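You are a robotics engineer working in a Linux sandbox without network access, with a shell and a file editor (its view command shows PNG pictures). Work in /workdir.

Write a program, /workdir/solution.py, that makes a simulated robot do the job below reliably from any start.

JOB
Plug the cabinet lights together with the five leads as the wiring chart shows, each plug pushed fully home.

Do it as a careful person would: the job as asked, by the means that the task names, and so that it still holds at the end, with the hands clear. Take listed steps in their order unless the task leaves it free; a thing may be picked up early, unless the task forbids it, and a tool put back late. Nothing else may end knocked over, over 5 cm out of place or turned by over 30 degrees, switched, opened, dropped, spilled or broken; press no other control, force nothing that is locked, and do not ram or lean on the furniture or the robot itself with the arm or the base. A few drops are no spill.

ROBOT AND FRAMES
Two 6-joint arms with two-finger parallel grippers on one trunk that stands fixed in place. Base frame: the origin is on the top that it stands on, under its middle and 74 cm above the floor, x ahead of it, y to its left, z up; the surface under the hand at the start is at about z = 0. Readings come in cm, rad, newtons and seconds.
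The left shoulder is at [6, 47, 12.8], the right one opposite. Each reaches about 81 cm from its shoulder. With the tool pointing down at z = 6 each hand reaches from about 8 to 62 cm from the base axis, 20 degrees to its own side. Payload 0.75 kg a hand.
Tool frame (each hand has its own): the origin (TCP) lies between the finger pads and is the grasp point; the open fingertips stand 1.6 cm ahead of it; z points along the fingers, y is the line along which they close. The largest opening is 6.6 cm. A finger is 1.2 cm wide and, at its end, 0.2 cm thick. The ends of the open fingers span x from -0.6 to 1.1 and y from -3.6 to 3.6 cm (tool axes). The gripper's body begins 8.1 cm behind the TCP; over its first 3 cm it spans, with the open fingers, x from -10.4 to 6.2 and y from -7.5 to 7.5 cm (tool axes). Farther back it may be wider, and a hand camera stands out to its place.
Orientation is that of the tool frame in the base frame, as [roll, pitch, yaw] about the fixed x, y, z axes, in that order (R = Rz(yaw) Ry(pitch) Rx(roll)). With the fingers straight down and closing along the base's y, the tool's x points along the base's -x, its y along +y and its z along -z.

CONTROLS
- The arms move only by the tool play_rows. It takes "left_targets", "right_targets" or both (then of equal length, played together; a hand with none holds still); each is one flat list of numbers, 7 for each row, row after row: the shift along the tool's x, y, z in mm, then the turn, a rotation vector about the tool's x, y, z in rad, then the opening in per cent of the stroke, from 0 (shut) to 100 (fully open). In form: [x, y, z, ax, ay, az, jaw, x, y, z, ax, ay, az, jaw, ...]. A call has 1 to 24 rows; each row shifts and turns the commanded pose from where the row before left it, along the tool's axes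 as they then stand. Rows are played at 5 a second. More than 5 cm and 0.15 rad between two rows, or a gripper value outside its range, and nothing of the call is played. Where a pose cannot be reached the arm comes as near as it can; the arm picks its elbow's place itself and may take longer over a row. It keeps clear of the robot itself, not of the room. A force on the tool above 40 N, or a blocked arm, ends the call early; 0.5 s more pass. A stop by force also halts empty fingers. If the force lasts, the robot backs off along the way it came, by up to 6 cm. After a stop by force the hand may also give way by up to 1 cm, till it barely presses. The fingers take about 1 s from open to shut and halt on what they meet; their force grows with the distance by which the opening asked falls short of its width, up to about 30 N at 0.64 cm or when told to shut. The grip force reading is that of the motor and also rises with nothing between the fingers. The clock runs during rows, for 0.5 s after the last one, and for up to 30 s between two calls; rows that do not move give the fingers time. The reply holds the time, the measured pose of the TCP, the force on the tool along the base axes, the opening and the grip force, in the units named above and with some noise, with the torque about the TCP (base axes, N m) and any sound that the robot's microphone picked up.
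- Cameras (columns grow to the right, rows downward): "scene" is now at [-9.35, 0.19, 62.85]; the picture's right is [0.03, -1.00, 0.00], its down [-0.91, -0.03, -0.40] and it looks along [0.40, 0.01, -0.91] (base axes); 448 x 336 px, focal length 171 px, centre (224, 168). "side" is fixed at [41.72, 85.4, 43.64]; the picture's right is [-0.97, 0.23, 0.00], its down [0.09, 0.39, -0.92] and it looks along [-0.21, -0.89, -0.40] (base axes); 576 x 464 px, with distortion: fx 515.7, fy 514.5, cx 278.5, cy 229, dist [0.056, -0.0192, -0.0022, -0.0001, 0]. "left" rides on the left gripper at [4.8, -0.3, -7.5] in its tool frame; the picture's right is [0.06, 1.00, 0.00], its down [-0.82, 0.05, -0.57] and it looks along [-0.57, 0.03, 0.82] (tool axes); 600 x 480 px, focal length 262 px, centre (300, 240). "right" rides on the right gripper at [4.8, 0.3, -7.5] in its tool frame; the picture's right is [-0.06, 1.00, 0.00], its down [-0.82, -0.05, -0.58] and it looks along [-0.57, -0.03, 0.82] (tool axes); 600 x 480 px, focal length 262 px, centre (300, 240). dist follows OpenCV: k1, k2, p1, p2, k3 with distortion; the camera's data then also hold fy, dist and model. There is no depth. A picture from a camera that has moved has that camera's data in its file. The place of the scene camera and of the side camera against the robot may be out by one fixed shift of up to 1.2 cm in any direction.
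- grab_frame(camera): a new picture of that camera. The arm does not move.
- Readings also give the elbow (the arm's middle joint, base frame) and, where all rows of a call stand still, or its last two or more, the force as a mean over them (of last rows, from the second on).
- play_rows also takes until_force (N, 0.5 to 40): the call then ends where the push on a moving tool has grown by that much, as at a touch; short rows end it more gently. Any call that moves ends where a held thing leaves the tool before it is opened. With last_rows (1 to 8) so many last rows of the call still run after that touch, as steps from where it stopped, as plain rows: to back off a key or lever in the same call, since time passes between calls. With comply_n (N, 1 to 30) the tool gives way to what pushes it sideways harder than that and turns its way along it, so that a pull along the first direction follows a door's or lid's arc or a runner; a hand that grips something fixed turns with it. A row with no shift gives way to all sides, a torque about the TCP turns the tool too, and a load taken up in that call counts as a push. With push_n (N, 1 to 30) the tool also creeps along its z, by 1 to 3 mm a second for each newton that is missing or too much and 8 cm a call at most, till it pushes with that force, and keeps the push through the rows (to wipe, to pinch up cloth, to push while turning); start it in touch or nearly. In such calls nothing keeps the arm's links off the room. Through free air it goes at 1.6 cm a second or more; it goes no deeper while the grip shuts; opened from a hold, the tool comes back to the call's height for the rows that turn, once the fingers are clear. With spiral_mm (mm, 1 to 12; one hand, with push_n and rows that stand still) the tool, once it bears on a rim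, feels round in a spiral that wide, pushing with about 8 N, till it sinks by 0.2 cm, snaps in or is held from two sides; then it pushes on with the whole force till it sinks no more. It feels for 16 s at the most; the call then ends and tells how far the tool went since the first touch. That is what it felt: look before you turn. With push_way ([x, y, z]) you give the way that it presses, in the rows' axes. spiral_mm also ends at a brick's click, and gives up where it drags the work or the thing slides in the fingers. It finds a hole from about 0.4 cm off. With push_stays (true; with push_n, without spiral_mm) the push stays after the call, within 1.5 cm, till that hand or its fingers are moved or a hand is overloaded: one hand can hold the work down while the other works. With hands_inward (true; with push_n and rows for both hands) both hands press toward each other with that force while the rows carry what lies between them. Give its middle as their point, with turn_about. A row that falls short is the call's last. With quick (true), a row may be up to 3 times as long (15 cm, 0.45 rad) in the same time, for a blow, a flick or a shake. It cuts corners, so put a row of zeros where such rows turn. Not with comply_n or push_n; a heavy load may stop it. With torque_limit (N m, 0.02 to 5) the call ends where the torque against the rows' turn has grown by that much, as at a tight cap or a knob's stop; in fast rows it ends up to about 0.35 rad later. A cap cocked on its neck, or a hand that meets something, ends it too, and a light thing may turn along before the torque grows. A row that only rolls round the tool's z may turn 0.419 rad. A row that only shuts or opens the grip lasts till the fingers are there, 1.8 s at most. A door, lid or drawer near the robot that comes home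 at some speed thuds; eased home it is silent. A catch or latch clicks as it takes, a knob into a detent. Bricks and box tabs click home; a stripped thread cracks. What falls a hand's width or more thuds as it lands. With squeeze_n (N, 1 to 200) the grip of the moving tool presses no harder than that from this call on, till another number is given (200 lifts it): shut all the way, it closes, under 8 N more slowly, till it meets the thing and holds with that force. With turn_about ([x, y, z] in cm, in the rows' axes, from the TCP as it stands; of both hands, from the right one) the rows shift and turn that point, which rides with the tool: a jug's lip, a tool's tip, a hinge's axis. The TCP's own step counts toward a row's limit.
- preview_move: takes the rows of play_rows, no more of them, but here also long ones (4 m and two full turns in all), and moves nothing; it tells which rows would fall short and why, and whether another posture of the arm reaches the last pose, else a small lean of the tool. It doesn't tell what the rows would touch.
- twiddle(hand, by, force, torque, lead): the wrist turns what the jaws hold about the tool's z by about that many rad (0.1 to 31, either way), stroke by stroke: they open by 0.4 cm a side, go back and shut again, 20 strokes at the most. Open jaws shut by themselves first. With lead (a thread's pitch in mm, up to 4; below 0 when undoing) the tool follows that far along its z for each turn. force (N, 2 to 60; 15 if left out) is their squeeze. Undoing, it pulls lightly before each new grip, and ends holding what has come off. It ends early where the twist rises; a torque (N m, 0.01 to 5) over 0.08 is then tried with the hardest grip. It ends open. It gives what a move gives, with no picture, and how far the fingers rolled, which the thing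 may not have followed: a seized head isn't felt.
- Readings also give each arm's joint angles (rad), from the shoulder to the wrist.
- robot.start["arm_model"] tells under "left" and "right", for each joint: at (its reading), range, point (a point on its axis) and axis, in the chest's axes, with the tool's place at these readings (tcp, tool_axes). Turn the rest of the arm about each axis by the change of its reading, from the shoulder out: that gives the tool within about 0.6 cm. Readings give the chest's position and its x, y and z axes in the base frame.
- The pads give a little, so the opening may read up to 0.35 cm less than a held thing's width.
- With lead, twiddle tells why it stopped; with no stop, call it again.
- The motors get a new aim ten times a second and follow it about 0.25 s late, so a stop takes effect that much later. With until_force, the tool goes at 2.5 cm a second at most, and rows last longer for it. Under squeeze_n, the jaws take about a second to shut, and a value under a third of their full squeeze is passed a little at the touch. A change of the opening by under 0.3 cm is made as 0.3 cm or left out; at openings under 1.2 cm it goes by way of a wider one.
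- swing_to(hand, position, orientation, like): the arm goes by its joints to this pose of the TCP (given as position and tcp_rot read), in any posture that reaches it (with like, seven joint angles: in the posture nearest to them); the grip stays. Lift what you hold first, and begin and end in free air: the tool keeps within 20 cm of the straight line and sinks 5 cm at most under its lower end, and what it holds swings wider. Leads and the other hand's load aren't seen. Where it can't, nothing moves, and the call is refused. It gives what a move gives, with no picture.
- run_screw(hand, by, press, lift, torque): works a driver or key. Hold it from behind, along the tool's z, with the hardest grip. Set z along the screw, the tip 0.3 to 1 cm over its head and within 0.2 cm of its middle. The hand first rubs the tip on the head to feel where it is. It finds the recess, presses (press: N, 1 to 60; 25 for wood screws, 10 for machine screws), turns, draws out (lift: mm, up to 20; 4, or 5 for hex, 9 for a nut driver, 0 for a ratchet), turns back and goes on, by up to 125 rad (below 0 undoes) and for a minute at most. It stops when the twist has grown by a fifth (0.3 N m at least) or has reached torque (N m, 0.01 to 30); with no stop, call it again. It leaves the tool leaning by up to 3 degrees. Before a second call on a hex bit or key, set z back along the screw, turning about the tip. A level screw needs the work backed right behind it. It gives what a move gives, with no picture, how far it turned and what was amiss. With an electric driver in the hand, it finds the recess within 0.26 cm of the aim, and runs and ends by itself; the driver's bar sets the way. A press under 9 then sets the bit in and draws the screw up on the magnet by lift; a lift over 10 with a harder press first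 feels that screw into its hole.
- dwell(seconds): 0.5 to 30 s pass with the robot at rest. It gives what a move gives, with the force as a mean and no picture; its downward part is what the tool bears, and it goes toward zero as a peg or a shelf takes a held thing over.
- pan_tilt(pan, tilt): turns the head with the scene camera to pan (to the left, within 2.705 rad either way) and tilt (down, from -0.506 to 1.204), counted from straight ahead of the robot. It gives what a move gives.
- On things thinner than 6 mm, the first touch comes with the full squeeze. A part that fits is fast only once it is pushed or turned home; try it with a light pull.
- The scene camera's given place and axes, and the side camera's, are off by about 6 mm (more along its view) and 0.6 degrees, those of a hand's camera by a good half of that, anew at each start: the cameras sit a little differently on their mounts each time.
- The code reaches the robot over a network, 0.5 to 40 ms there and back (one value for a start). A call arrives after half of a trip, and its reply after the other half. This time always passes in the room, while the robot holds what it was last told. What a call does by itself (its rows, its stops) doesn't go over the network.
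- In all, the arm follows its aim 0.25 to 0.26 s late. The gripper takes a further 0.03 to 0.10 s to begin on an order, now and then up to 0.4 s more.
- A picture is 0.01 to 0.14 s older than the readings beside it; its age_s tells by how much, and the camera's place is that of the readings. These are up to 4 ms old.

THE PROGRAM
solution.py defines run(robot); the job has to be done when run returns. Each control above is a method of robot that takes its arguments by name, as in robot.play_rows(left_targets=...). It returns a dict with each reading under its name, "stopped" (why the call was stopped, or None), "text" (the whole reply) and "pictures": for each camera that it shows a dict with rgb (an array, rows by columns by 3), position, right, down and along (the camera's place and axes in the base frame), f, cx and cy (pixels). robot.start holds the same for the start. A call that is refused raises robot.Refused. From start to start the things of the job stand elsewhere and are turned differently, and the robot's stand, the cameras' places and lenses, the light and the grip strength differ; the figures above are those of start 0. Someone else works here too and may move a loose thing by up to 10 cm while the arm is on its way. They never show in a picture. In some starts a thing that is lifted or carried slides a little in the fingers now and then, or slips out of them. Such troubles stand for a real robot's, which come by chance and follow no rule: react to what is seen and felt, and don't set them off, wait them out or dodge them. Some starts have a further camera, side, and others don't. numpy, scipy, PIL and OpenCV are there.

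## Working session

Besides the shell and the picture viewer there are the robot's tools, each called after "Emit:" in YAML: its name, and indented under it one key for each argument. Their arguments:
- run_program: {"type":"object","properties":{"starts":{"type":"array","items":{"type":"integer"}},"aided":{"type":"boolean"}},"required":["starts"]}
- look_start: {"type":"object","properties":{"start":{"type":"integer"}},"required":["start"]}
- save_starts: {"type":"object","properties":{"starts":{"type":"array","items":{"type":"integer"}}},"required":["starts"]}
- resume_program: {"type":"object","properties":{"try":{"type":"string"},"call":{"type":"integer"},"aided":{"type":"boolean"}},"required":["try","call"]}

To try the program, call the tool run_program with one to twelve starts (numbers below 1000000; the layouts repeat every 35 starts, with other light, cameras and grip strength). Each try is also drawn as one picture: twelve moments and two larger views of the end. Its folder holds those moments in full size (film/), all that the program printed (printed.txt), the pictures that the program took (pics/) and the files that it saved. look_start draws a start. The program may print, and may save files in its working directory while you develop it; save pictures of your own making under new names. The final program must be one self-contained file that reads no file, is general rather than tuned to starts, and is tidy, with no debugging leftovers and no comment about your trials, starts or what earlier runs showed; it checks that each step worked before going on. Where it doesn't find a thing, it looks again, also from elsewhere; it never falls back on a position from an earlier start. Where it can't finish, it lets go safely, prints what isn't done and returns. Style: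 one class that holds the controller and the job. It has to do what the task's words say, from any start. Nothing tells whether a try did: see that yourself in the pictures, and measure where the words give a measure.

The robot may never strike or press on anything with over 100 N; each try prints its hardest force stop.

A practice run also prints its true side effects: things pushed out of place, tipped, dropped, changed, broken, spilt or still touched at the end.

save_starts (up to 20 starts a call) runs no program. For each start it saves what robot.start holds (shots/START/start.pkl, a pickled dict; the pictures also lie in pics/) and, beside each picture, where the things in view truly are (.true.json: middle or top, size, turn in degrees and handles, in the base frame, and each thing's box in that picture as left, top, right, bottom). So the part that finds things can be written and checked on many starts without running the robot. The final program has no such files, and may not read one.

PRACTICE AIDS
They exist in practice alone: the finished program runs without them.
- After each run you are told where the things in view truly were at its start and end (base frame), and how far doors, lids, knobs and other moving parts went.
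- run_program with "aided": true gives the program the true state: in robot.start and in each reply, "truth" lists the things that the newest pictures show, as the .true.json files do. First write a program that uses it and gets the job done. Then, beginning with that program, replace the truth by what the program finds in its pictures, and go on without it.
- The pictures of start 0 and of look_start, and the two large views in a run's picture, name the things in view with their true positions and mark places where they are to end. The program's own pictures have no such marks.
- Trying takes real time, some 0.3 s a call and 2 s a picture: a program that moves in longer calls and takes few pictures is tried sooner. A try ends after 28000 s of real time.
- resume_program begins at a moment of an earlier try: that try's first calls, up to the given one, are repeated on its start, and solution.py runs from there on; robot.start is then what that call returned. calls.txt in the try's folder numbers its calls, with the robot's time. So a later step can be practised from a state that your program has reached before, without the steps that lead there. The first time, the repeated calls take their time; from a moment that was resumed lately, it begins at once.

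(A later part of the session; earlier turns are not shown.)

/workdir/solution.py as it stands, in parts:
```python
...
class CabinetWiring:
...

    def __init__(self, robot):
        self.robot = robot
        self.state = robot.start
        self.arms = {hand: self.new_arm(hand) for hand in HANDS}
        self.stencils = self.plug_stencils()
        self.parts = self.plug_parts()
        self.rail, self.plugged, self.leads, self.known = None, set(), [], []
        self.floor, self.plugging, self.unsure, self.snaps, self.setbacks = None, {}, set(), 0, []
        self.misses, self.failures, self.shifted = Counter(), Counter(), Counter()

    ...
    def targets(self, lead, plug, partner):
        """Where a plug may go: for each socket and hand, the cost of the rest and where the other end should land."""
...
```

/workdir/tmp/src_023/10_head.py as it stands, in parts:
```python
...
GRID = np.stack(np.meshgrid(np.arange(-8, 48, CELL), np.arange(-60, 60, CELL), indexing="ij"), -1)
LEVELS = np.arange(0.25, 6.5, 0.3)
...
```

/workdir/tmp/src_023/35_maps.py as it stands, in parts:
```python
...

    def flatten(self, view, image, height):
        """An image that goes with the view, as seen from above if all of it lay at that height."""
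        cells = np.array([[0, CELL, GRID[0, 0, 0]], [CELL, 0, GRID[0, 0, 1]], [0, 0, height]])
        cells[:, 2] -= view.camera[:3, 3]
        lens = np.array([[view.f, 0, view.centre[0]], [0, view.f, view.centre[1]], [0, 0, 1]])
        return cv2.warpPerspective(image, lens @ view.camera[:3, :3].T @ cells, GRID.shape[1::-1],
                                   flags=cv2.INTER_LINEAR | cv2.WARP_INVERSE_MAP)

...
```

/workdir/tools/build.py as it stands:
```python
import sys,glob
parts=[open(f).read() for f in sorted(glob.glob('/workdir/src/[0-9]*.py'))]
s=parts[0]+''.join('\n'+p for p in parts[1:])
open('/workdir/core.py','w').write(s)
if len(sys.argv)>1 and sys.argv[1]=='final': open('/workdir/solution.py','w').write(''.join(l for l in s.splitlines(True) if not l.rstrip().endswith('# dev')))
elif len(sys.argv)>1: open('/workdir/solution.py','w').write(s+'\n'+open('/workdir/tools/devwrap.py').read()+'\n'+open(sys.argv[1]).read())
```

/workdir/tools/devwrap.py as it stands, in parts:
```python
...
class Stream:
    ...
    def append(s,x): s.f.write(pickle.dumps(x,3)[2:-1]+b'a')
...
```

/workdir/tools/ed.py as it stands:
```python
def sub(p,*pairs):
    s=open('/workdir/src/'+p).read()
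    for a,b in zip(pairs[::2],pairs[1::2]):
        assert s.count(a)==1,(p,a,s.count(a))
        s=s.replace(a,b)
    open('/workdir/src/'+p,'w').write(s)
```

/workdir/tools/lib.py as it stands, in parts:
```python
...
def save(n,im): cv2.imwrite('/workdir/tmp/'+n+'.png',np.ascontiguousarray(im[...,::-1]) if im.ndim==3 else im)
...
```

Emit:
run_program:
  starts: [62,63,64,65,66,67,68,69,35,37]
  aided: true

```text
start 62: the program ran to its end; ended at 1105 s after 947 calls; force stops 0; side effects: none; picture: runs/023_start62/film.png
truly, at the start (base frame, cm): red lead middle [10.6, 14.9, 0.3]; red plug middle [11.7, 28.0, 0.6], turned -83.0 degrees; red plug middle [9.6, 1.9, 0.6], turned -92.0 degrees; yellow lead middle [20.3, -19.8, 0.3]; yellow plug middle [16.5, -7.3, 0.6], turned -66.0 degrees; yellow plug middle [24.2, -32.3, 0.6], turned -72.0 degrees; white lead middle [24.7, -20.0, 0.2]; white plug middle [21.9, -0.1, 0.6], turned -77.0 degrees; white plug middle [27.6, -39.9, 0.6], turned -85.0 degrees; white lead middle [28.9, 19.4, 0.2]; white plug middle [30.7, 39.4, 0.6], turned -92.0 degrees; white plug middle [27.1, -0.6, 0.6], turned -100.0 degrees; white lead middle [29.9, -1.6, 0.2]; white plug middle [31.1, 18.5, 0.6], turned -90.0 degrees; white plug middle [28.7, -21.6, 0.6], turned -96.0 degrees; wiring chart middle [58.2, 0.6, 13.3], turned -96.0 degrees
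truly, at the end (base frame, cm): red lead middle [26.6, 20.0, 1.8]; red plug middle [33.7, 23.0, 3.4], turned -146.0 degrees; red plug middle [33.7, 17.5, 3.4], turned 47.0 degrees; yellow lead middle [26.5, 11.1, 2.2]; yellow plug middle [33.6, 8.5, 3.5], turned -169.0 degrees; yellow plug middle [33.7, 13.5, 3.4], turned 145.0 degrees; white lead middle [23.5, -2.9, 1.5]; white plug middle [33.7, -10.5, 3.4], turned 108.0 degrees; white plug middle [33.7, 4.5, 3.4], turned -89.0 degrees; white lead middle [24.3, -8.4, 1.3]; white plug middle [33.7, -18.5, 3.4], turned 68.0 degrees; white plug middle [33.7, 0.5, 3.4], turned -52.0 degrees; white lead middle [24.8, -15.3, 1.4]; white plug middle [33.6, -26.5, 3.5], turned 173.0 degrees; white plug middle [33.7, -3.5, 3.4], turned -94.0 degrees; thirty-two amp breaker middle [20.5, -74.7, 3.9], turned -90.0 degrees
plugged 10 calls 947
cpu 195 rss 408

start 63: the program ran to its end; ended at 1141 s after 1005 calls; force stops 0; side effects: none; picture: runs/023_start63/film.png
truly, at the start (base frame, cm): red lead middle [13.8, 16.2, 0.3]; red plug middle [17.3, 28.9, 0.6], turned -94.0 degrees; red plug middle [10.4, 3.6, 0.6], turned -103.0 degrees; yellow lead middle [25.6, -17.9, 0.3]; yellow plug middle [25.6, -4.9, 0.6], turned -83.0 degrees; yellow plug middle [25.8, -31.0, 0.6], turned -89.0 degrees; white lead middle [16.4, -15.4, 0.2]; white plug middle [19.4, 4.4, 0.6], turned -93.0 degrees; white plug middle [13.5, -35.3, 0.6], turned -102.0 degrees; white lead middle [30.2, 26.9, 0.2]; white plug middle [36.1, 46.0, 0.6], turned -103.0 degrees; white plug middle [24.2, 7.7, 0.6], turned 88.0 degrees; white lead middle [27.3, 1.6, 0.3]; white plug middle [21.7, 20.5, 0.6], turned -59.0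 degrees; white plug middle [28.6, -18.3, 0.6], turned -86.0 degrees; wiring chart middle [61.0, 17.7, 13.3], turned -92.0 degrees
truly, at the end (base frame, cm): red lead middle [26.6, 25.4, 1.9]; red plug middle [33.7, 28.0, 3.4], turned -163.0 degrees; red plug middle [33.7, 22.5, 3.4], turned 35.0 degrees; yellow lead middle [28.4, 18.6, 2.3]; yellow plug middle [33.7, 13.5, 3.4], turned -79.0 degrees; yellow plug middle [33.7, 18.5, 3.4], turned 146.0 degrees; white lead middle [23.9, -4.0, 1.6]; white plug middle [33.7, -13.5, 3.4], turned 3.0 degrees; white plug middle [33.7, 5.5, 3.4], turned 119.0 degrees; white lead middle [23.5, 1.6, 1.6]; white plug middle [33.6, -5.5, 3.5], turned -98.0 degrees; white plug middle [33.7, 9.5, 3.4], turned 94.0 degrees; white lead middle [24.7, -10.1, 1.7]; white plug middle [33.7, -21.5, 3.4], turned -143.0 degrees; white plug middle [33.7, 1.5, 3.4], turned -114.0 degrees; thirty-two amp breaker middle [20.5, -69.7, 3.9], turned -90.0 degrees
plugged 10 calls 1005
cpu 194 rss 402

start 64: the program ran to its end; ended at 1292 s after 1111 calls; force stops 0; side effects: none; picture: runs/023_start64/film.png
truly, at the start (base frame, cm): red lead middle [15.0, 7.0, 0.3]; red plug middle [19.9, 19.1, 0.6], turned -100.0 degrees; red plug middle [10.0, -5.1, 0.6], turned -112.0 degrees; yellow lead middle [21.4, -18.9, 0.3]; yellow plug middle [18.4, -6.2, 0.6], turned -67.0 degrees; yellow plug middle [25.5, -31.2, 0.6], turned -73.0 degrees; white lead middle [16.1, -11.6, 0.3]; white plug middle [13.8, 8.3, 0.6], turned -83.0 degrees; white plug middle [18.3, -31.6, 0.6], turned -90.0 degrees; white lead middle [27.4, 6.6, 0.2]; white plug middle [31.2, 26.3, 0.6], turned -98.0 degrees; white plug middle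 [23.6, -13.1, 0.6], turned -105.0 degrees; white lead middle [30.9, -10.2, 0.2]; white plug middle [29.8, 9.9, 0.6], turned -84.0 degrees; white plug middle [31.9, -30.2, 0.6], turned -90.0 degrees; wiring chart middle [60.8, -12.9, 13.3], turned -91.0 degrees
truly, at the end (base frame, cm): red lead middle [27.8, 15.5, 1.5]; red plug middle [33.7, 12.5, 3.4], turned 48.0 degrees; red plug middle [33.7, 18.0, 3.4], turned -74.0 degrees; yellow lead middle [26.7, 6.1, 2.0]; yellow plug middle [33.7, 8.5, 3.4], turned 77.0 degrees; yellow plug middle [33.7, 3.5, 3.4], turned -67.0 degrees; white lead middle [23.6, -8.2, 1.4]; white plug middle [33.7, -15.5, 3.4], turned 2.0 degrees; white plug middle [33.7, -0.5, 3.4], turned 89.0 degrees; white lead middle [24.1, -14.3, 1.5]; white plug middle [33.7, -4.5, 3.4], turned 47.0 degrees; white plug middle [33.6, -23.5, 3.5], turned -19.0 degrees; white lead middle [24.8, -20.7, 1.6]; white plug middle [33.7, -8.5, 3.4], turned 83.0 degrees; white plug middle [33.7, -31.5, 3.4], turned 31.0 degrees
plugged 10 calls 1111
cpu 235 rss 405

start 65: the program ran to its end; ended at 1143 s after 973 calls; force stops 0; side effects: none; picture: runs/023_start65/film.png
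truly, at the start (base frame, cm): red lead middle [12.5, 21.2, 0.3]; red plug middle [12.8, 34.3, 0.6], turned -80.0 degrees; red plug middle [12.2, 8.2, 0.6], turned -89.0 degrees; yellow lead middle [24.4, -20.9, 0.3]; yellow plug middle [18.7, -9.1, 0.6], turned -58.0 degrees; yellow plug middle [30.2, -32.6, 0.6], turned -66.0 degrees; white lead middle [16.8, -9.3, 0.2]; white plug middle [19.7, 10.5, 0.6], turned -85.0 degrees; white plug middle [14.6, -29.3, 0.6], turned -99.0 degrees; white lead middle [20.8, 22.6, 0.2]; white plug middle [18.1, 42.5, 0.6], turned -79.0 degrees; white plug middle [23.5, 2.7, 0.6], turned -87.0 degrees; white lead middle [27.9, 6.6, 0.2]; white plug middle [27.9, 26.7, 0.6], turned -87.0 degrees; white plug middle [27.8, -13.5, 0.6], turned -93.0 degrees; wiring chart middle [56.8, -9.1, 13.3], turned -95.0 degrees
truly, at the end (base frame, cm): red lead middle [26.6, 20.0, 1.9]; red plug middle [33.7, 17.5, 3.4], turned 112.0 degrees; red plug middle [33.6, 23.0, 3.4], turned -36.0 degrees; yellow lead middle [27.7, 8.7, 2.3]; yellow plug middle [33.7, 13.5, 3.4], turned 155.0 degrees; yellow plug middle [33.7, 8.5, 3.5], turned -18.0 degrees; white lead middle [23.6, -3.0, 1.5]; white plug middle [33.7, 4.5, 3.4], turned 76.0 degrees; white plug middle [33.7, -10.5, 3.4], turned -93.0 degrees; white lead middle [24.0, -9.4, 1.4]; white plug middle [33.7, -18.5, 3.4], turned 165.0 degrees; white plug middle [33.6, 0.4, 3.4], turned -85.0 degrees; white lead middle [24.8, -15.0, 1.3]; white plug middle [33.7, -26.5, 3.4], turned 13.0 degrees; white plug middle [33.7, -3.5, 3.4], turned -92.0 degrees; thirty-two amp breaker middle [20.5, -74.7, 3.9], turned -90.0 degrees
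plugged 10 calls 973
cpu 199 rss 401

start 66: the program ran to its end; ended at 1064 s after 917 calls; force stops 0; side effects: none; picture: runs/023_start66/film.png
truly, at the start (base frame, cm): red lead middle [12.9, 21.8, 0.3]; red plug middle [15.1, 34.7, 0.6], turned -88.0 degrees; red plug middle [10.7, 9.0, 0.6], turned -97.0 degrees; yellow lead middle [21.2, -21.2, 0.4]; yellow plug middle [26.5, -9.3, 0.6], turned -117.0 degrees; yellow plug middle [17.3, -33.7, 0.6], turned 92.0 degrees; white lead middle [22.0, -19.4, 0.2]; white plug middle [21.0, 0.6, 0.6], turned -78.0 degrees; white plug middle [23.0, -39.4, 0.6], turned -92.0 degrees; white lead middle [32.1, 27.5, 0.3]; white plug middle [35.3, 47.1, 0.6], turned -95.0 degrees; white plug middle [26.1, 8.5, 0.7], turned -114.0 degrees; white lead middle [28.5, 5.6, 0.2]; white plug middle [29.2, 25.7, 0.6], turned -83.0 degrees; white plug middle [27.5, -14.4, 0.6], turned -93.0 degrees; wiring chart middle [57.8, 10.3, 13.3], turned -89.0 degrees
truly, at the end (base frame, cm): red lead middle [26.5, 19.9, 2.4]; red plug middle [33.7, 17.5, 3.5], turned 176.0 degrees; red plug middle [33.7, 23.0, 3.4], turned -1.0 degrees; yellow lead middle [27.5, 8.9, 2.2]; yellow plug middle [33.7, 13.5, 3.4], turned -86.0 degrees; yellow plug middle [33.7, 8.5, 3.4], turned -166.0 degrees; white lead middle [24.0, -9.0, 1.5]; white plug middle [33.7, 0.5, 3.4], turned 77.0 degrees; white plug middle [33.7, -18.5, 3.4], turned -90.0 degrees; white lead middle [23.6, -2.7, 1.4]; white plug middle [33.6, 4.5, 3.3], turned 3.0 degrees; white plug middle [33.7, -10.5, 3.4], turned -94.0 degrees; white lead middle [24.8, -15.2, 1.3]; white plug middle [33.7, -26.5, 3.4], turned 92.0 degrees; white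 plug middle [33.7, -3.5, 3.4], turned -108.0 degrees; blank module middle [33.5, -77.2, 3.6], turned -90.0 degrees
plugged 10 calls 917
cpu 198 rss 402

start 67: the program ran to its end; ended at 1172 s after 979 calls; force stops 0; side effects: none; picture: runs/023_start67/film.png
truly, at the start (base frame, cm): red lead middle [8.3, 12.7, 0.3]; red plug middle [3.0, 24.6, 0.6], turned -55.0 degrees; red plug middle [13.6, 0.7, 0.6], turned -64.0 degrees; yellow lead middle [25.2, -24.2, 0.3]; yellow plug middle [23.6, -11.2, 0.6], turned -76.0 degrees; yellow plug middle [26.9, -37.1, 0.6], turned -82.0 degrees; white lead middle [18.2, -12.0, 0.2]; white plug middle [20.9, 7.9, 0.6], turned -93.0 degrees; white plug middle [15.5, -31.9, 0.6], turned -101.0 degrees; white lead middle [27.3, 20.3, 0.2]; white plug middle [28.3, 40.4, 0.6], turned -90.0 degrees; white plug middle [26.4, 0.3, 0.6], turned -97.0 degrees; white lead middle [30.0, -7.0, 0.2]; white plug middle [28.8, 13.0, 0.6], turned -84.0 degrees; white plug middle [31.1, -27.0, 0.6], turned -89.0 degrees; wiring chart middle [58.7, -4.4, 13.3], turned -96.0 degrees
truly, at the end (base frame, cm): red lead middle [27.7, 22.5, 2.5]; red plug middle [33.7, 17.5, 3.4], turned -156.0 degrees; red plug middle [33.6, 23.0, 3.5], turned 5.0 degrees; yellow lead middle [27.8, 11.1, 1.6]; yellow plug middle [33.7, 13.5, 3.4], turned -95.0 degrees; yellow plug middle [33.7, 8.5, 3.4], turned 147.0 degrees; white lead middle [23.6, -3.1, 1.5]; white plug middle [33.7, 4.5, 3.4], turned 18.0 degrees; white plug middle [33.7, -10.5, 3.4], turned -71.0 degrees; white lead middle [24.1, -9.4, 1.4]; white plug middle [33.7, -18.5, 3.4], turned 150.0 degrees; white plug middle [33.6, 0.4, 3.4], turned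 -86.0 degrees; white lead middle [24.7, -15.2, 1.5]; white plug middle [33.7, -3.5, 3.4], turned 57.0 degrees; white plug middle [33.7, -26.5, 3.4], turned 165.0 degrees; blank module middle [33.5, -77.2, 3.6], turned -90.0 degrees
plugged 10 calls 979
cpu 210 rss 402

start 68: the program ran to its end; ended at 1261 s after 1061 calls; force stops 0; side effects: none; picture: runs/023_start68/film.png
truly, at the start (base frame, cm): red lead middle [16.3, 21.1, 0.3]; red plug middle [21.6, 33.0, 0.6], turned -102.0 degrees; red plug middle [11.1, 9.1, 0.6], turned -111.0 degrees; yellow lead middle [20.1, -19.1, 0.4]; yellow plug middle [15.2, -7.0, 0.6], turned -30.0 degrees; yellow plug middle [25.4, -31.0, 0.6], turned -67.0 degrees; white lead middle [22.2, -21.7, 0.3]; white plug middle [21.8, -2.0, 0.6], turned -73.0 degrees; white plug middle [21.7, -41.4, 0.6], turned -96.0 degrees; white lead middle [29.0, 11.5, 0.2]; white plug middle [29.2, 31.5, 0.6], turned -84.0 degrees; white plug middle [28.5, -8.6, 0.6], turned -99.0 degrees; white lead middle [26.0, 3.3, 0.3]; white plug middle [33.3, 21.9, 0.6], turned -111.0 degrees; white plug middle [22.2, -16.1, 0.6], turned -107.0 degrees; wiring chart middle [59.6, 8.5, 13.3], turned -86.0 degrees
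truly, at the end (base frame, cm): red lead middle [26.5, 20.0, 2.0]; red plug middle [33.7, 17.5, 3.4], turned -56.0 degrees; red plug middle [33.7, 23.0, 3.4], turned 98.0 degrees; yellow lead middle [27.7, 12.2, 1.7]; yellow plug middle [33.7, 8.5, 3.4], turned -41.0 degrees; yellow plug middle [33.7, 13.5, 3.4], turned 111.0 degrees; white lead middle [24.6, -15.0, 1.9]; white plug middle [33.7, -26.5, 3.4], turned -159.0 degrees; white plug middle [33.7, -3.5, 3.4], turned -137.0 degrees; white lead middle [23.7, -4.0, 1.5]; white plug middle [33.7, 4.5, 3.4], turned -6.0 degrees; white plug middle [33.7, -10.5, 3.4], turned 95.0 degrees; white lead middle [24.1, -9.4, 1.4]; white plug middle [33.7, -18.5, 3.4], turned -43.0 degrees; white plug middle [33.7, 0.5, 3.4], turned 99.0 degrees; thirty-two amp breaker middle [20.5, -74.7, 3.9], turned -90.0 degrees
plugged 10 calls 1061
cpu 218 rss 400

start 69: the program ran to its end; ended at 1060 s after 904 calls; force stops 0; side effects: none; picture: runs/023_start69/film.png
truly, at the start (base frame, cm): red lead middle [27.1, 30.4, 0.3]; red plug middle [26.9, 43.5, 0.6], turned -78.0 degrees; red plug middle [27.2, 17.3, 0.6], turned -87.0 degrees; yellow lead middle [23.7, -14.1, 0.4]; yellow plug middle [24.8, -1.1, 0.7], turned -95.0 degrees; yellow plug middle [23.3, -27.2, 0.6], turned -158.0 degrees; white lead middle [9.6, -13.0, 0.2]; white plug middle [12.5, 6.9, 0.6], turned -93.0 degrees; white plug middle [6.6, -32.8, 0.6], turned -102.0 degrees; white lead middle [18.3, 14.4, 0.2]; white plug middle [24.1, 33.6, 0.6], turned -104.0 degrees; white plug middle [12.4, -4.8, 0.6], turned -111.0 degrees; white lead middle [23.5, 1.6, 0.2]; white plug middle [22.8, 21.6, 0.6], turned -85.0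 degrees; white plug middle [24.4, -18.5, 0.6], turned -88.0 degrees; wiring chart middle [54.5, 3.2, 13.3], turned -99.0 degrees
truly, at the end (base frame, cm): red lead middle [21.5, 25.1, 2.1]; red plug middle [28.6, 28.0, 3.5], turned 172.0 degrees; red plug middle [28.7, 22.5, 3.4], turned 79.0 degrees; yellow lead middle [21.6, 16.0, 1.9]; yellow plug middle [28.7, 18.5, 3.4], turned -136.0 degrees; yellow plug middle [28.7, 13.5, 3.4], turned 21.0 degrees; white lead middle [19.0, -4.1, 1.5]; white plug middle [28.7, 5.5, 3.4], turned -76.0 degrees; white plug middle [28.7, -13.5, 3.4], turned 105.0 degrees; white lead middle [18.5, 1.6, 1.6]; white plug middle [28.7, -5.5, 3.4], turned -139.0 degrees; white plug middle [28.7, 9.5, 3.4], turned 33.0 degrees; white lead middle [19.8, -10.0, 1.4]; white plug middle [28.7, -21.5, 3.4], turned -146.0 degrees; white plug middle [28.7, 1.5, 3.4], turned -73.0 degrees; thirty-two amp breaker middle [15.5, -69.7, 3.9], turned -90.0 degrees
plugged 10 calls 904
cpu 207 rss 408

start 35: the program ran to its end; ended at 1073 s after 916 calls; force stops 0; side effects: none; picture: runs/023_start35/film.png
truly, at the start (base frame, cm): red lead middle [17.3, 19.4, 0.3]; red plug middle [12.0, 31.3, 0.6], turned -55.0 degrees; red plug middle [22.7, 7.4, 0.6], turned -80.0 degrees; yellow lead middle [15.0, -19.7, 0.3]; yellow plug middle [13.0, -6.8, 0.6], turned -70.0 degrees; yellow plug middle [17.5, -32.5, 0.6], turned -75.0 degrees; white lead middle [16.2, -7.6, 0.3]; white plug middle [18.5, 12.2, 0.6], turned -93.0 degrees; white plug middle [9.6, -26.2, 0.6], turned -118.0 degrees; white lead middle [24.1, 21.1, 0.2]; white plug middle [24.4, 41.1, 0.6], turned -88.0 degrees; white plug middle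 [23.8, 1.0, 0.6], turned -89.0 degrees; white lead middle [30.2, -0.2, 0.2]; white plug middle [30.6, 19.9, 0.6], turned -88.0 degrees; white plug middle [29.7, -20.3, 0.6], turned -94.0 degrees; wiring chart middle [58.2, -3.7, 13.3], turned -96.0 degrees
truly, at the end (base frame, cm): red lead middle [26.5, 20.0, 2.2]; red plug middle [33.7, 17.5, 3.4], turned 1.0 degrees; red plug middle [33.7, 23.0, 3.4], turned -46.0 degrees; yellow lead middle [27.8, 12.3, 1.8]; yellow plug middle [33.6, 8.5, 3.4], turned -104.0 degrees; yellow plug middle [33.7, 13.5, 3.4], turned 13.0 degrees; white lead middle [23.6, -3.0, 1.5]; white plug middle [33.7, 4.5, 3.4], turned 73.0 degrees; white plug middle [33.7, -10.5, 3.4], turned -89.0 degrees; white lead middle [24.0, -9.3, 1.4]; white plug middle [33.7, -18.5, 3.4], turned 107.0 degrees; white plug middle [33.6, 0.4, 3.4], turned -85.0 degrees; white lead middle [28.0, -13.8, 3.1]; white plug middle [33.7, -26.5, 3.4], turned 90.0 degrees; white plug middle [33.7, -3.5, 3.4], turned -108.0 degrees; thirty-two amp breaker middle [20.5, -74.7, 3.9], turned -90.0 degrees
plugged 10 calls 916
cpu 188 rss 405

start 37: the program ran to its end; ended at 1144 s after 990 calls; force stops 0; side effects: none; picture: runs/023_start37/film.png
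truly, at the start (base frame, cm): red lead middle [22.6, 28.9, 0.3]; red plug middle [23.3, 42.0, 0.6], turned -82.0 degrees; red plug middle [21.9, 15.9, 0.6], turned -90.0 degrees; yellow lead middle [14.6, -7.4, 0.4]; yellow plug middle [8.5, 4.1, 0.6], turned -56.0 degrees; yellow plug middle [19.1, -19.7, 0.6], turned 150.0 degrees; white lead middle [11.1, -6.6, 0.2]; white plug middle [15.6, 13.0, 0.6], turned -90.0 degrees; white plug middle [5.7, -25.9, 0.6], turned -104.0 degrees; white lead middle [27.9, 18.9, 0.2]; white plug middle [27.8, 39.0, 0.6], turned -87.0 degrees; white plug middle [28.1, -1.2, 0.6], turned -94.0 degrees; white lead middle [30.1, 5.6, 0.2]; white plug middle [30.7, 25.7, 0.6], turned -89.0 degrees; white plug middle [29.4, -14.4, 0.6], turned -95.0 degrees; wiring chart middle [61.0, 8.9, 13.3], turned -88.0 degrees
truly, at the end (base frame, cm): red lead middle [26.5, 25.0, 2.1]; red plug middle [33.7, 22.5, 3.4], turned -21.0 degrees; red plug middle [33.7, 28.0, 3.4], turned 10.0 degrees; yellow lead middle [27.6, 16.2, 1.6]; yellow plug middle [33.7, 18.5, 3.4], turned 174.0 degrees; yellow plug middle [33.7, 13.5, 3.4], turned 122.0 degrees; white lead middle [23.6, 1.4, 1.5]; white plug middle [33.7, -5.5, 3.4], turned -91.0 degrees; white plug middle [33.7, 9.5, 3.4], turned 113.0 degrees; white lead middle [25.4, -8.7, 1.5]; white plug middle [33.7, -21.5, 3.4], turned -145.0 degrees; white plug middle [33.7, 1.5, 3.4], turned 90.0 degrees; white lead middle [24.1, -4.2, 1.3]; white plug middle [33.7, 5.5, 3.4], turned -36.0 degrees; white plug middle [33.7, -13.5, 3.4], turned 175.0 degrees; thirty-two amp breaker middle [20.5, -69.7, 3.9], turned -90.0 degrees
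plugged 10 calls 990
cpu 212 rss 409
```

```bash
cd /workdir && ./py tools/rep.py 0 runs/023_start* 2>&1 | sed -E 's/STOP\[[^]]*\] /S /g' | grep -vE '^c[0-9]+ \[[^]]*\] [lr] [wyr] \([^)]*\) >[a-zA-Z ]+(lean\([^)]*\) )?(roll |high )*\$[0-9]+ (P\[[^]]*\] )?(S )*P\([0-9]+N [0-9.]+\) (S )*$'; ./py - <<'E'
from lib import *
import glob
ims=[]
for d in sorted(glob.glob('runs/023_start*')):
    im=cv2.imread(d+'/film.png')[600:1000,50:590]; ims.append(im[40:260,200:480,::-1])
save('a',np.vstack([np.hstack(ims[:5]),np.hstack(ims[5:])]))
E
```

```text
== runs/023_start35
cal 0.14 
c915 [] none plugged 10 
   moves 10 clean 6 time 1073
== runs/023_start37
cal 0.16 
c329 [w-3 w'-1 y-3 r-5] r w (29,-28,240°) >lig C $1 z0.57 p5 P(22N 0.87) 
c747 [y-1] r y (18,-19,300°) >SHIFT along 0 turn 0 to [14  4] $15 P[ 14 -20] 
c810 [y-1] l y (14,4,50°) >splIN $4 P[12 24] z0.60 p7 P(25N 0.87) 
c989 [] none plugged 10 
   moves 11 clean 5 time 1144
== runs/023_start62
cal 0.12 
c61 [w3 w3 w3 y6 r0] l y (17,-8,105°) >splIN lean(0, 0, 0.2) $9 P[24 28] S P(22N 0.90 MISS c113) S wiggle:1 push_home:1 S S 
c336 [w-3 w'-3 w-2 r-6] r w (18,-24,315°) >lig C $1 P(25N 0.75 MISS c378) wiggle:1 push_home:1 
c946 [] none plugged 10 
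   moves 10 clean 5 time 1104
== runs/023_start63
cal 0.15 
c231 [w-3 w-2 w0 y-3] l y (25,-5,90°) >splIN $6 P[12 24] P(25N 0.80 MISS c285) wiggle:1 push_home:1 
c772 [w2] l w (36,46,70°) >lig A roll $14 P[18 20] S CARRY-FAIL(c792) 
c819 [w8/1] l w (36,52,75°) >lig A roll $16 P[18 20] S P(18N 0.55 MISS c875) S wiggle:1 push_home:1 S S 
c1004 [] none plugged 10 
   moves 11 clean 5 time 1141
== runs/023_start64
cal 0.13 
c237 [w-4 w-1 w-1 r-5] r w (24,-13,260°) >lig B $6 P[20  0] S CARRY-FAIL(c257) 
c891 [w'-2] r w (17,-9,80°) >spl C high $5 P(10N -0.02 MISS c928) P(10N -0.03 MISS c942) P(10N -0.01 MISS c956) P(10N -0.03 MISS c970) P(10N -0.03 MISS c984) ASIDE 
c1110 [] none plugged 10 
   moves 12 clean 5 time 1292
== runs/023_start65
cal 0.14 
c583 [w-4 r-5] l r (12,8,270°) >driUT $5 P[12 14] P(25N 0.61 MISS c631) wiggle:0 wiggle:1 push_home:1 
c692 [w-4 r'-5] l r (10,14,210°) >senIN $1 P(10N 0.16 MISS c732) P(10N 0.15 MISS c746) P(18N 0.92) 
c972 [] none plugged 10 
   moves 10 clean 3 time 1143
== runs/023_start66
cal 0.14 
c916 [] none plugged 10 
   moves 10 clean 6 time 1064
== runs/023_start67
cal 0.14 
c738 [y-2] r y (27,-37,275°) >SHIFT along 0 turn 0 to [16  2] $16 P[ 14 -22] 
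c802 [y-1] l y (16,2,50°) >splIN $4 P[12 20] z0.70 p5 P(15N 0.87) S S 
c978 [] none plugged 10 
   moves 11 clean 6 time 1172
== runs/023_start68
cal 0.12 
c562 [w-1 y4] l y (20,-8,85°) >splIN high $11 P[12 20] z0.93 p-1 P(10N 0.08 MISS c608) P(10N 0.08 MISS c622) P(10N 0.08 MISS c636) P(10N 0.09 MISS c650) P(10N 0.08 MISS c664) ASIDE 
c716 [w-2 y1] l y (24,10,270°) >splIN $7 P[12 20] z0.86 p12 P(22N 0.70) S S 
c1060 [] none plugged 10 
   moves 11 clean 6 time 1261
== runs/023_start69
cal 0.16 
c903 [] none plugged 10 
   moves 10 clean 7 time 1060
```

View /workdir/tmp/a.png

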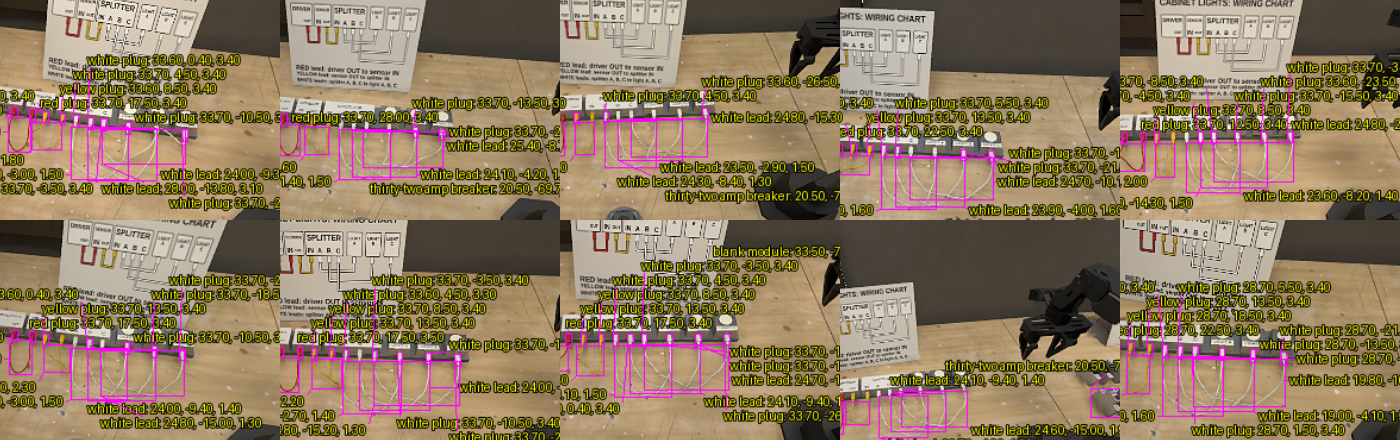

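```bash
cd /workdir && python3 tools/build.py final && wc -l solution.py && grep -nE "dev|note\(|truth|traceback|open\(|pickle" solution.py; python3 - <<'E'
import ast,re,collections
src=open('solution.py').read(); t=ast.parse(src)
words=collections.Counter(re.findall(r'[A-Za-z_]\w*',re.sub(r'#.*|"""[\s\S]*?"""','',src)))
for n in t.body:
    if isinstance(n,ast.Assign):
        for x in ast.walk(n.targets[0]):
            if isinstance(x,ast.Name) and words[x.id]<2: print('unused const',x.id)
    if isinstance(n,(ast.Import,ast.ImportFrom)):
        for a in n.names:
            if words[a.asname or a.name]<2: print('unused import',a.name)
for f in ast.walk(t):
    if isinstance(f,ast.FunctionDef):
        if words[f.name]<2 and f.name!='__init__': print('unused def',f.name)
        st={x.id for x in ast.walk(f) if isinstance(x,ast.Name) and isinstance(x.ctx,ast.Store)}|{a.arg for a in f.args.args}
        ld={x.id for x in ast.walk(f) if isinstance(x,ast.Name) and isinstance(x.ctx,ast.Load)}
        if st-ld-{'_'}: print(f.name,st-ld-{'_'})
at_st={x.attr for x in ast.walk(t) if isinstance(x,ast.Attribute) and isinstance(x.ctx,ast.Store)}|{k.arg for x in ast.walk(t) if isinstance(x,ast.Call) and getattr(x.func,'id','')=='Item' for k in x.keywords if k.arg}
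at_ld={x.attr for x in ast.walk(t) if isinstance(x,ast.Attribute) and isinstance(x.ctx,ast.Load)}
print('attrs never read',at_st-at_ld); print(max(map(len,src.splitlines())))
E
sed -n 1,95p solution.py; grep -n -A28 "def plug_in" solution.py; tail -60 solution.py
```

```text
1570 solution.py
flatten {'self'}
attrs never read set()
120
"""Plugs the cabinet lights together with the five leads, as the wiring chart shows."""
from collections import Counter
from contextlib import suppress
from itertools import combinations, product
from types import SimpleNamespace as Item

import cv2
import numpy as np
from scipy import ndimage
from scipy.optimize import least_squares
from scipy.spatial.transform import Rotation

HANDS = {"left": 1, "right": -1}
JOINTS = [0, 1, 3, 4, 5, 6]
STROKE = 6.6
FINGERTIP = 1.6
DOWN = np.diag([-1.0, 1.0, -1.0, 1.0])
MARGINS = np.array([0.05, 0.05, 0.51, 0.05, 0.03, 0.05])
# How far a joint's command may lead or trail it before friction lets it move (rad), and its stiffness (N m / rad).
SLACK = np.array([5, 10, 7, 2.3, 1.2, 5]) / 1000
DROOP = np.array([0, -16, -12, 0, 0, 0]) / 1000
STIFFNESS = np.array([79, 170, 183, 61, 160, 12])
# How far an arm may differ from its readings: six joint offsets and the sag of four joints (rad),
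# a shift of its foot and of its tool (cm), and a turn of its tool (rad).
ERROR_SIZES = np.array([0.05] * 6 + [0.015] * 4 + [0.3] * 3 + [0.2] * 3 + [0.01] * 3)
COLOURS = ("white", "yellow", "red")
# The sockets along the rail (cm, to the left), and the pairs of them that the chart joins.
SOCKETS = {"driver OUT": 22.5, "sensor IN": 17, "sensor OUT": 13, "splitter IN": 8, "splitter A": 4,
           "splitter B": 0, "splitter C": -4, "light A": -11, "light B": -19, "light C": -27}
CHART = [("white", "splitter A", "light A"), ("white", "splitter B", "light B"), ("white", "splitter C", "light C"),
         ("yellow", "sensor OUT", "splitter IN"), ("red", "driver OUT", "sensor IN")]
SOCKET_HEIGHT = 3.45
# A plug along its own axis, from the middle of its body (cm), and the cords' lengths between the boots.
BOOT, BODY, PIN, HALF = -2.4, 1.2, 2.2, 0.6
CORDS = {"white": 36.4, "yellow": 21.7, "red": 21.7}
STEP = 0.4
# A lone plug seen from above: spans along and beside its axis (cm), each with the weight of its colour there.
STENCIL = [(-1.1, 1.1, 0, 0.3, 0.2), (-1.1, 1.1, 0.3, 0.55, 0.5), (-2.3, -1.4, 0, 0.3, 0.2), (-3.2, -2.4, 0, 0.15, 0.1),
           (-1.1, 1.1, 0.8, 1.15, -0.35), (-2.8, -1.7, 0.5, 0.9, -0.15), (1.6, 2.6, 0.3, 0.7, -0.3),
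           (2.5, 3.3, 0, 0.4, -0.2)]
# Ways to lean the hand on a plug (roll, pitch, yaw), with what each costs, and the jaw's opening round a plug.
LEANS = [(0, (0, 0, 0)), (1, (0, 0, 0.2)), (1, (0, 0, -0.2)), (2, (0, -0.25, 0)), (4, (0.2, 0, 0)), (4, (-0.2, 0, 0))]
STEEP_LEANS = [(6, (0.45, 0, 0)), (6, (-0.45, 0, 0)), (6, (0, 0.4, 0)), (6, (0, -0.5, 0))]
OPENING = 2.2
PLUG_WIDTHS, CORD_WIDTHS = (0.9, 1.14), (0.15, 0.5)
CARRY_HEIGHT = 8.5
# A pin's way into its socket: depths (cm), each with the share of the sideways error that is put right by then.
RUN_UP = [(-1.0, 1.0), (-0.6, 0.7), (-0.3, 0.6), (0, 0.6), (0.3, 0.5)]
PUSH_STEP, FULL_PUSH = 2.5, 28
# Where to aim after a miss (cm, sideways and up), and how to turn a plug that sticks in its socket (rad).
RETRIES = [(0, 0.18), (0, -0.18), (0.18, 0), (-0.18, 0), (0, 0.35), (0, -0.35), (0.3, 0), (-0.3, 0)]
WIGGLES = (0.06, -0.06, 0)
# What it costs to lay a lead down elsewhere, to unplug it, and to let a cord hang over a loose plug.
SHIFT_COST, UNPLUG_COST, COVER_COST, HOPELESS = 9, 16, 8, 60
# Where the far end of a hoisted lead may land, how far it hangs behind the hand, and how a held plug may be laid down.
LANDINGS = np.array(list(product(range(12, 27, 2), range(-38, 39, 2))), float)
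HANG = 6
RESTS = np.array([(*place, yaw) for place in LANDINGS[::2] for yaw in np.arange(16) * np.pi / 8])
# The margin of cost by which two ends are surely one lead's; the most moves, and the most looks that find none.
SURE = 6
MOVES, LOOKS = 45, 4
# The robot's own parts that stand on the table: place, radius and height.
POSTS = [((0, 0), 4.8, 3), ((6, 47), 10.3, 3), ((6, -47), 10.3, 3),
         ((-1, 0), 5.5, 70), ((6, 47), 8, 20), ((6, -47), 8, 20)]
# Where the left hand looks from (x, y, z, roll, pitch, yaw in degrees); the right hand mirrors them.
SURVEY = [(32, 9, 20, 0, 0, 0), (22, 9, 20, 0, 0, 0), (17, 9, 20, 0, 15, 0),
          (17, 29, 20, 0, 15, 0), (22, 31, 20, 0, 0, 0), (32, 31, 20, 0, 0, 0)]
CLOSE_SCAN = [(28, 24, 11, 0, -30, 0), (28, 12, 11, 0, -30, 0), (28, -1, 11, -10, -30, 0), (25, 3, 9, 0, 0, 80),
              (25, 8, 9, 0, 0, -70), (25, 14, 9, 0, 0, 0), (25, 24, 9, 0, 0, 70)]
# The table seen from above, in cells: GRID[row, column] is the place (x, y) of a cell.
CELL = 0.1
GRID = np.stack(np.meshgrid(np.arange(-8, 48, CELL), np.arange(-60, 60, CELL), indexing="ij"), -1)
LEVELS = np.arange(0.25, 6.5, 0.3)


class CabinetWiring:
    """Calibrates both arms by their cameras, then traces the leads and plugs them in, one plug at a time."""

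    def __init__(self, robot):
        self.robot = robot
        self.state = robot.start
        self.arms = {hand: self.new_arm(hand) for hand in HANDS}
        self.stencils = self.plug_stencils()
        self.parts = self.plug_parts()
        self.rail, self.plugged, self.leads, self.known = None, set(), [], []
        self.floor, self.plugging, self.unsure, self.snaps, self.setbacks = None, {}, set(), 0, []
        self.misses, self.failures, self.shifted = Counter(), Counter(), Counter()

    # ------------------------------------------------------------------ geometry

    @staticmethod
    def frame(position=(0, 0, 0), turn=None):
        pose = np.eye(4)
        pose[:3, 3] = position
        if turn is not None:
1198:    def plug_in(self, hand, name, held, roll):
1199-        """Brings the held plug home in the socket, trying round about where it misses. Tells whether it is in."""
1200-        mouth = self.socket(name)
1201-        for attempt in range(5):
1202-            aim = mouth @ self.frame([0, *RETRIES[self.misses[name] % len(RETRIES)]]) if attempt else mouth
1203-            self.misses[name] += attempt > 0
1204-            if not self.glide(hand, *[self.at_socket(aim, held, roll, depth) for depth in (-2.6, -1.5)], step=0.8):
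1205-                return False
1206-            view = self.look(hand)
1207-            hole = self.see_hole(view, mouth, 0.4, np.ones(view.rgb.shape[:2]))
1208-            if hole is not None:
1209-                aim = self.frame(0.6 * (hole - mouth[:3, 3])) @ aim
1210-            if self.press(hand, aim, held, roll):
1211-                return True
1212-            depth = self.pin(hand, aim, held)[0]
1213-            if depth < 0.65:
1214-                self.glide(hand, self.frame(-1.2 * mouth[:3, 0]) @ self.tool(hand), step=0.5)
1215-                if self.pin(hand, aim, held)[0] < depth - 0.55:
1216-                    # A pin that met the rail early has slid forward in the fingers.
1217-                    held = held @ self.frame([max(-depth - 0.1, 0), 0, 0])
1218-                    continue
1219-                self.relax(hand)
1220-            return self.push_home(hand, name, roll)
1221-        return False
1222-
1223-    # ------------------------------------------------------------------ ways to take hold of a lead
1224-
1225-    def setback(self, at):
1226-        return sum(7 * (np.linalg.norm(place - at, axis=-1) < 1.5) for place in self.setbacks)
    def make(self, move):
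        """Makes a move. Tells whether it went as planned."""
        try:
            held = self.take(move)
            if held is None:
                return False
            self.shifted[move.lead.colour] += not move.socket
            if not (self.connect(move, held) if move.socket else self.lay_down(move)):
                return False
        except self.robot.Refused:
            self.anchor(move.hand)
            self.put_down(move.hand)
            return False
        self.remember(move)
        if move.socket and not move.plug.socket:
            self.shifted.clear()
        return True

    def missing(self):
        """The lines of the chart for which no lead was seen to join the two sockets."""
        joined = [{end.socket for end in lead.ends} for lead in self.leads]
        return [(colour, *names) for colour, *names in CHART if set(names) not in joined]

    def wire(self, views):
        """Makes move after move, each chosen by a fresh look, till the chart is met or nothing is left to try."""
        self.take_stock(views)
        idle, hand = 0, "left"
        for count in range(MOVES):
            move = self.next_move()
            idle = 0 if move else idle + 1
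            if idle > LOOKS or not (self.missing() or self.unsure):
                return
            if move:
                hand = move.hand
                if not self.make(move):
                    self.setbacks.append(move.at)
            self.take_stock(self.survey(hand, count, idle))

    def run(self):
        try:
            views = self.get_bearings()
            if views is None:
                print("The rail's sockets could not be found.")
            else:
                self.wire(views)
        except Exception as trouble:
            print(f"The work was broken off: {trouble!r}")
        for hand in HANDS:
            with suppress(self.robot.Refused):
                if self.holding(hand):
                    self.put_down(hand)
                self.park(hand)
        for colour, first, second in self.missing():
            print(f"Not done: the {colour} lead from {first} to {second}.")
        for name in self.unsure:
            print(f"Not certain: the plug in {name} wasn't heard to snap home.")


def run(robot):
    CabinetWiring(robot).run()
```

```bash
cd /workdir && cat > tmp/e.py <<'E'
from ed import sub
sub('35_maps.py','''    def flatten(self, view, image, height):''','''    @staticmethod
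    def flatten(view, image, height):''')
sub('10_head.py','''MARGINS = np.array''','''# How far each joint stays from the ends of its range (rad).
MARGINS = np.array''',
'''# How far a joint's command may lead or trail it before friction lets it move (rad), and its stiffness (N m / rad).
''','''# How far a joint's command may lead or trail it before friction lets it move, how far it sags on a long lever (rad),
# and its stiffness (N m / rad).
''',
'''STEP = 0.4
''','''# The step in which a cord is followed (cm).
STEP = 0.4
''',
'''# The table seen from above, in cells: GRID[row, column] is the place (x, y) of a cell.
''','''# The space over the table, in cells: GRID[row, column] is the place (x, y) of a cell, LEVELS are the heights.
''')
E
./py tmp/e.py; python3 tools/build.py final && ./py -c "import solution; print('ok')" && rm -rf tmp/src_024 && cp -r src tmp/src_024 && cp solution.py tmp/final_024.py && md5sum solution.py
```

```text
ok
0268e6031c6a5bcabbb28db87394216a  solution.py
```

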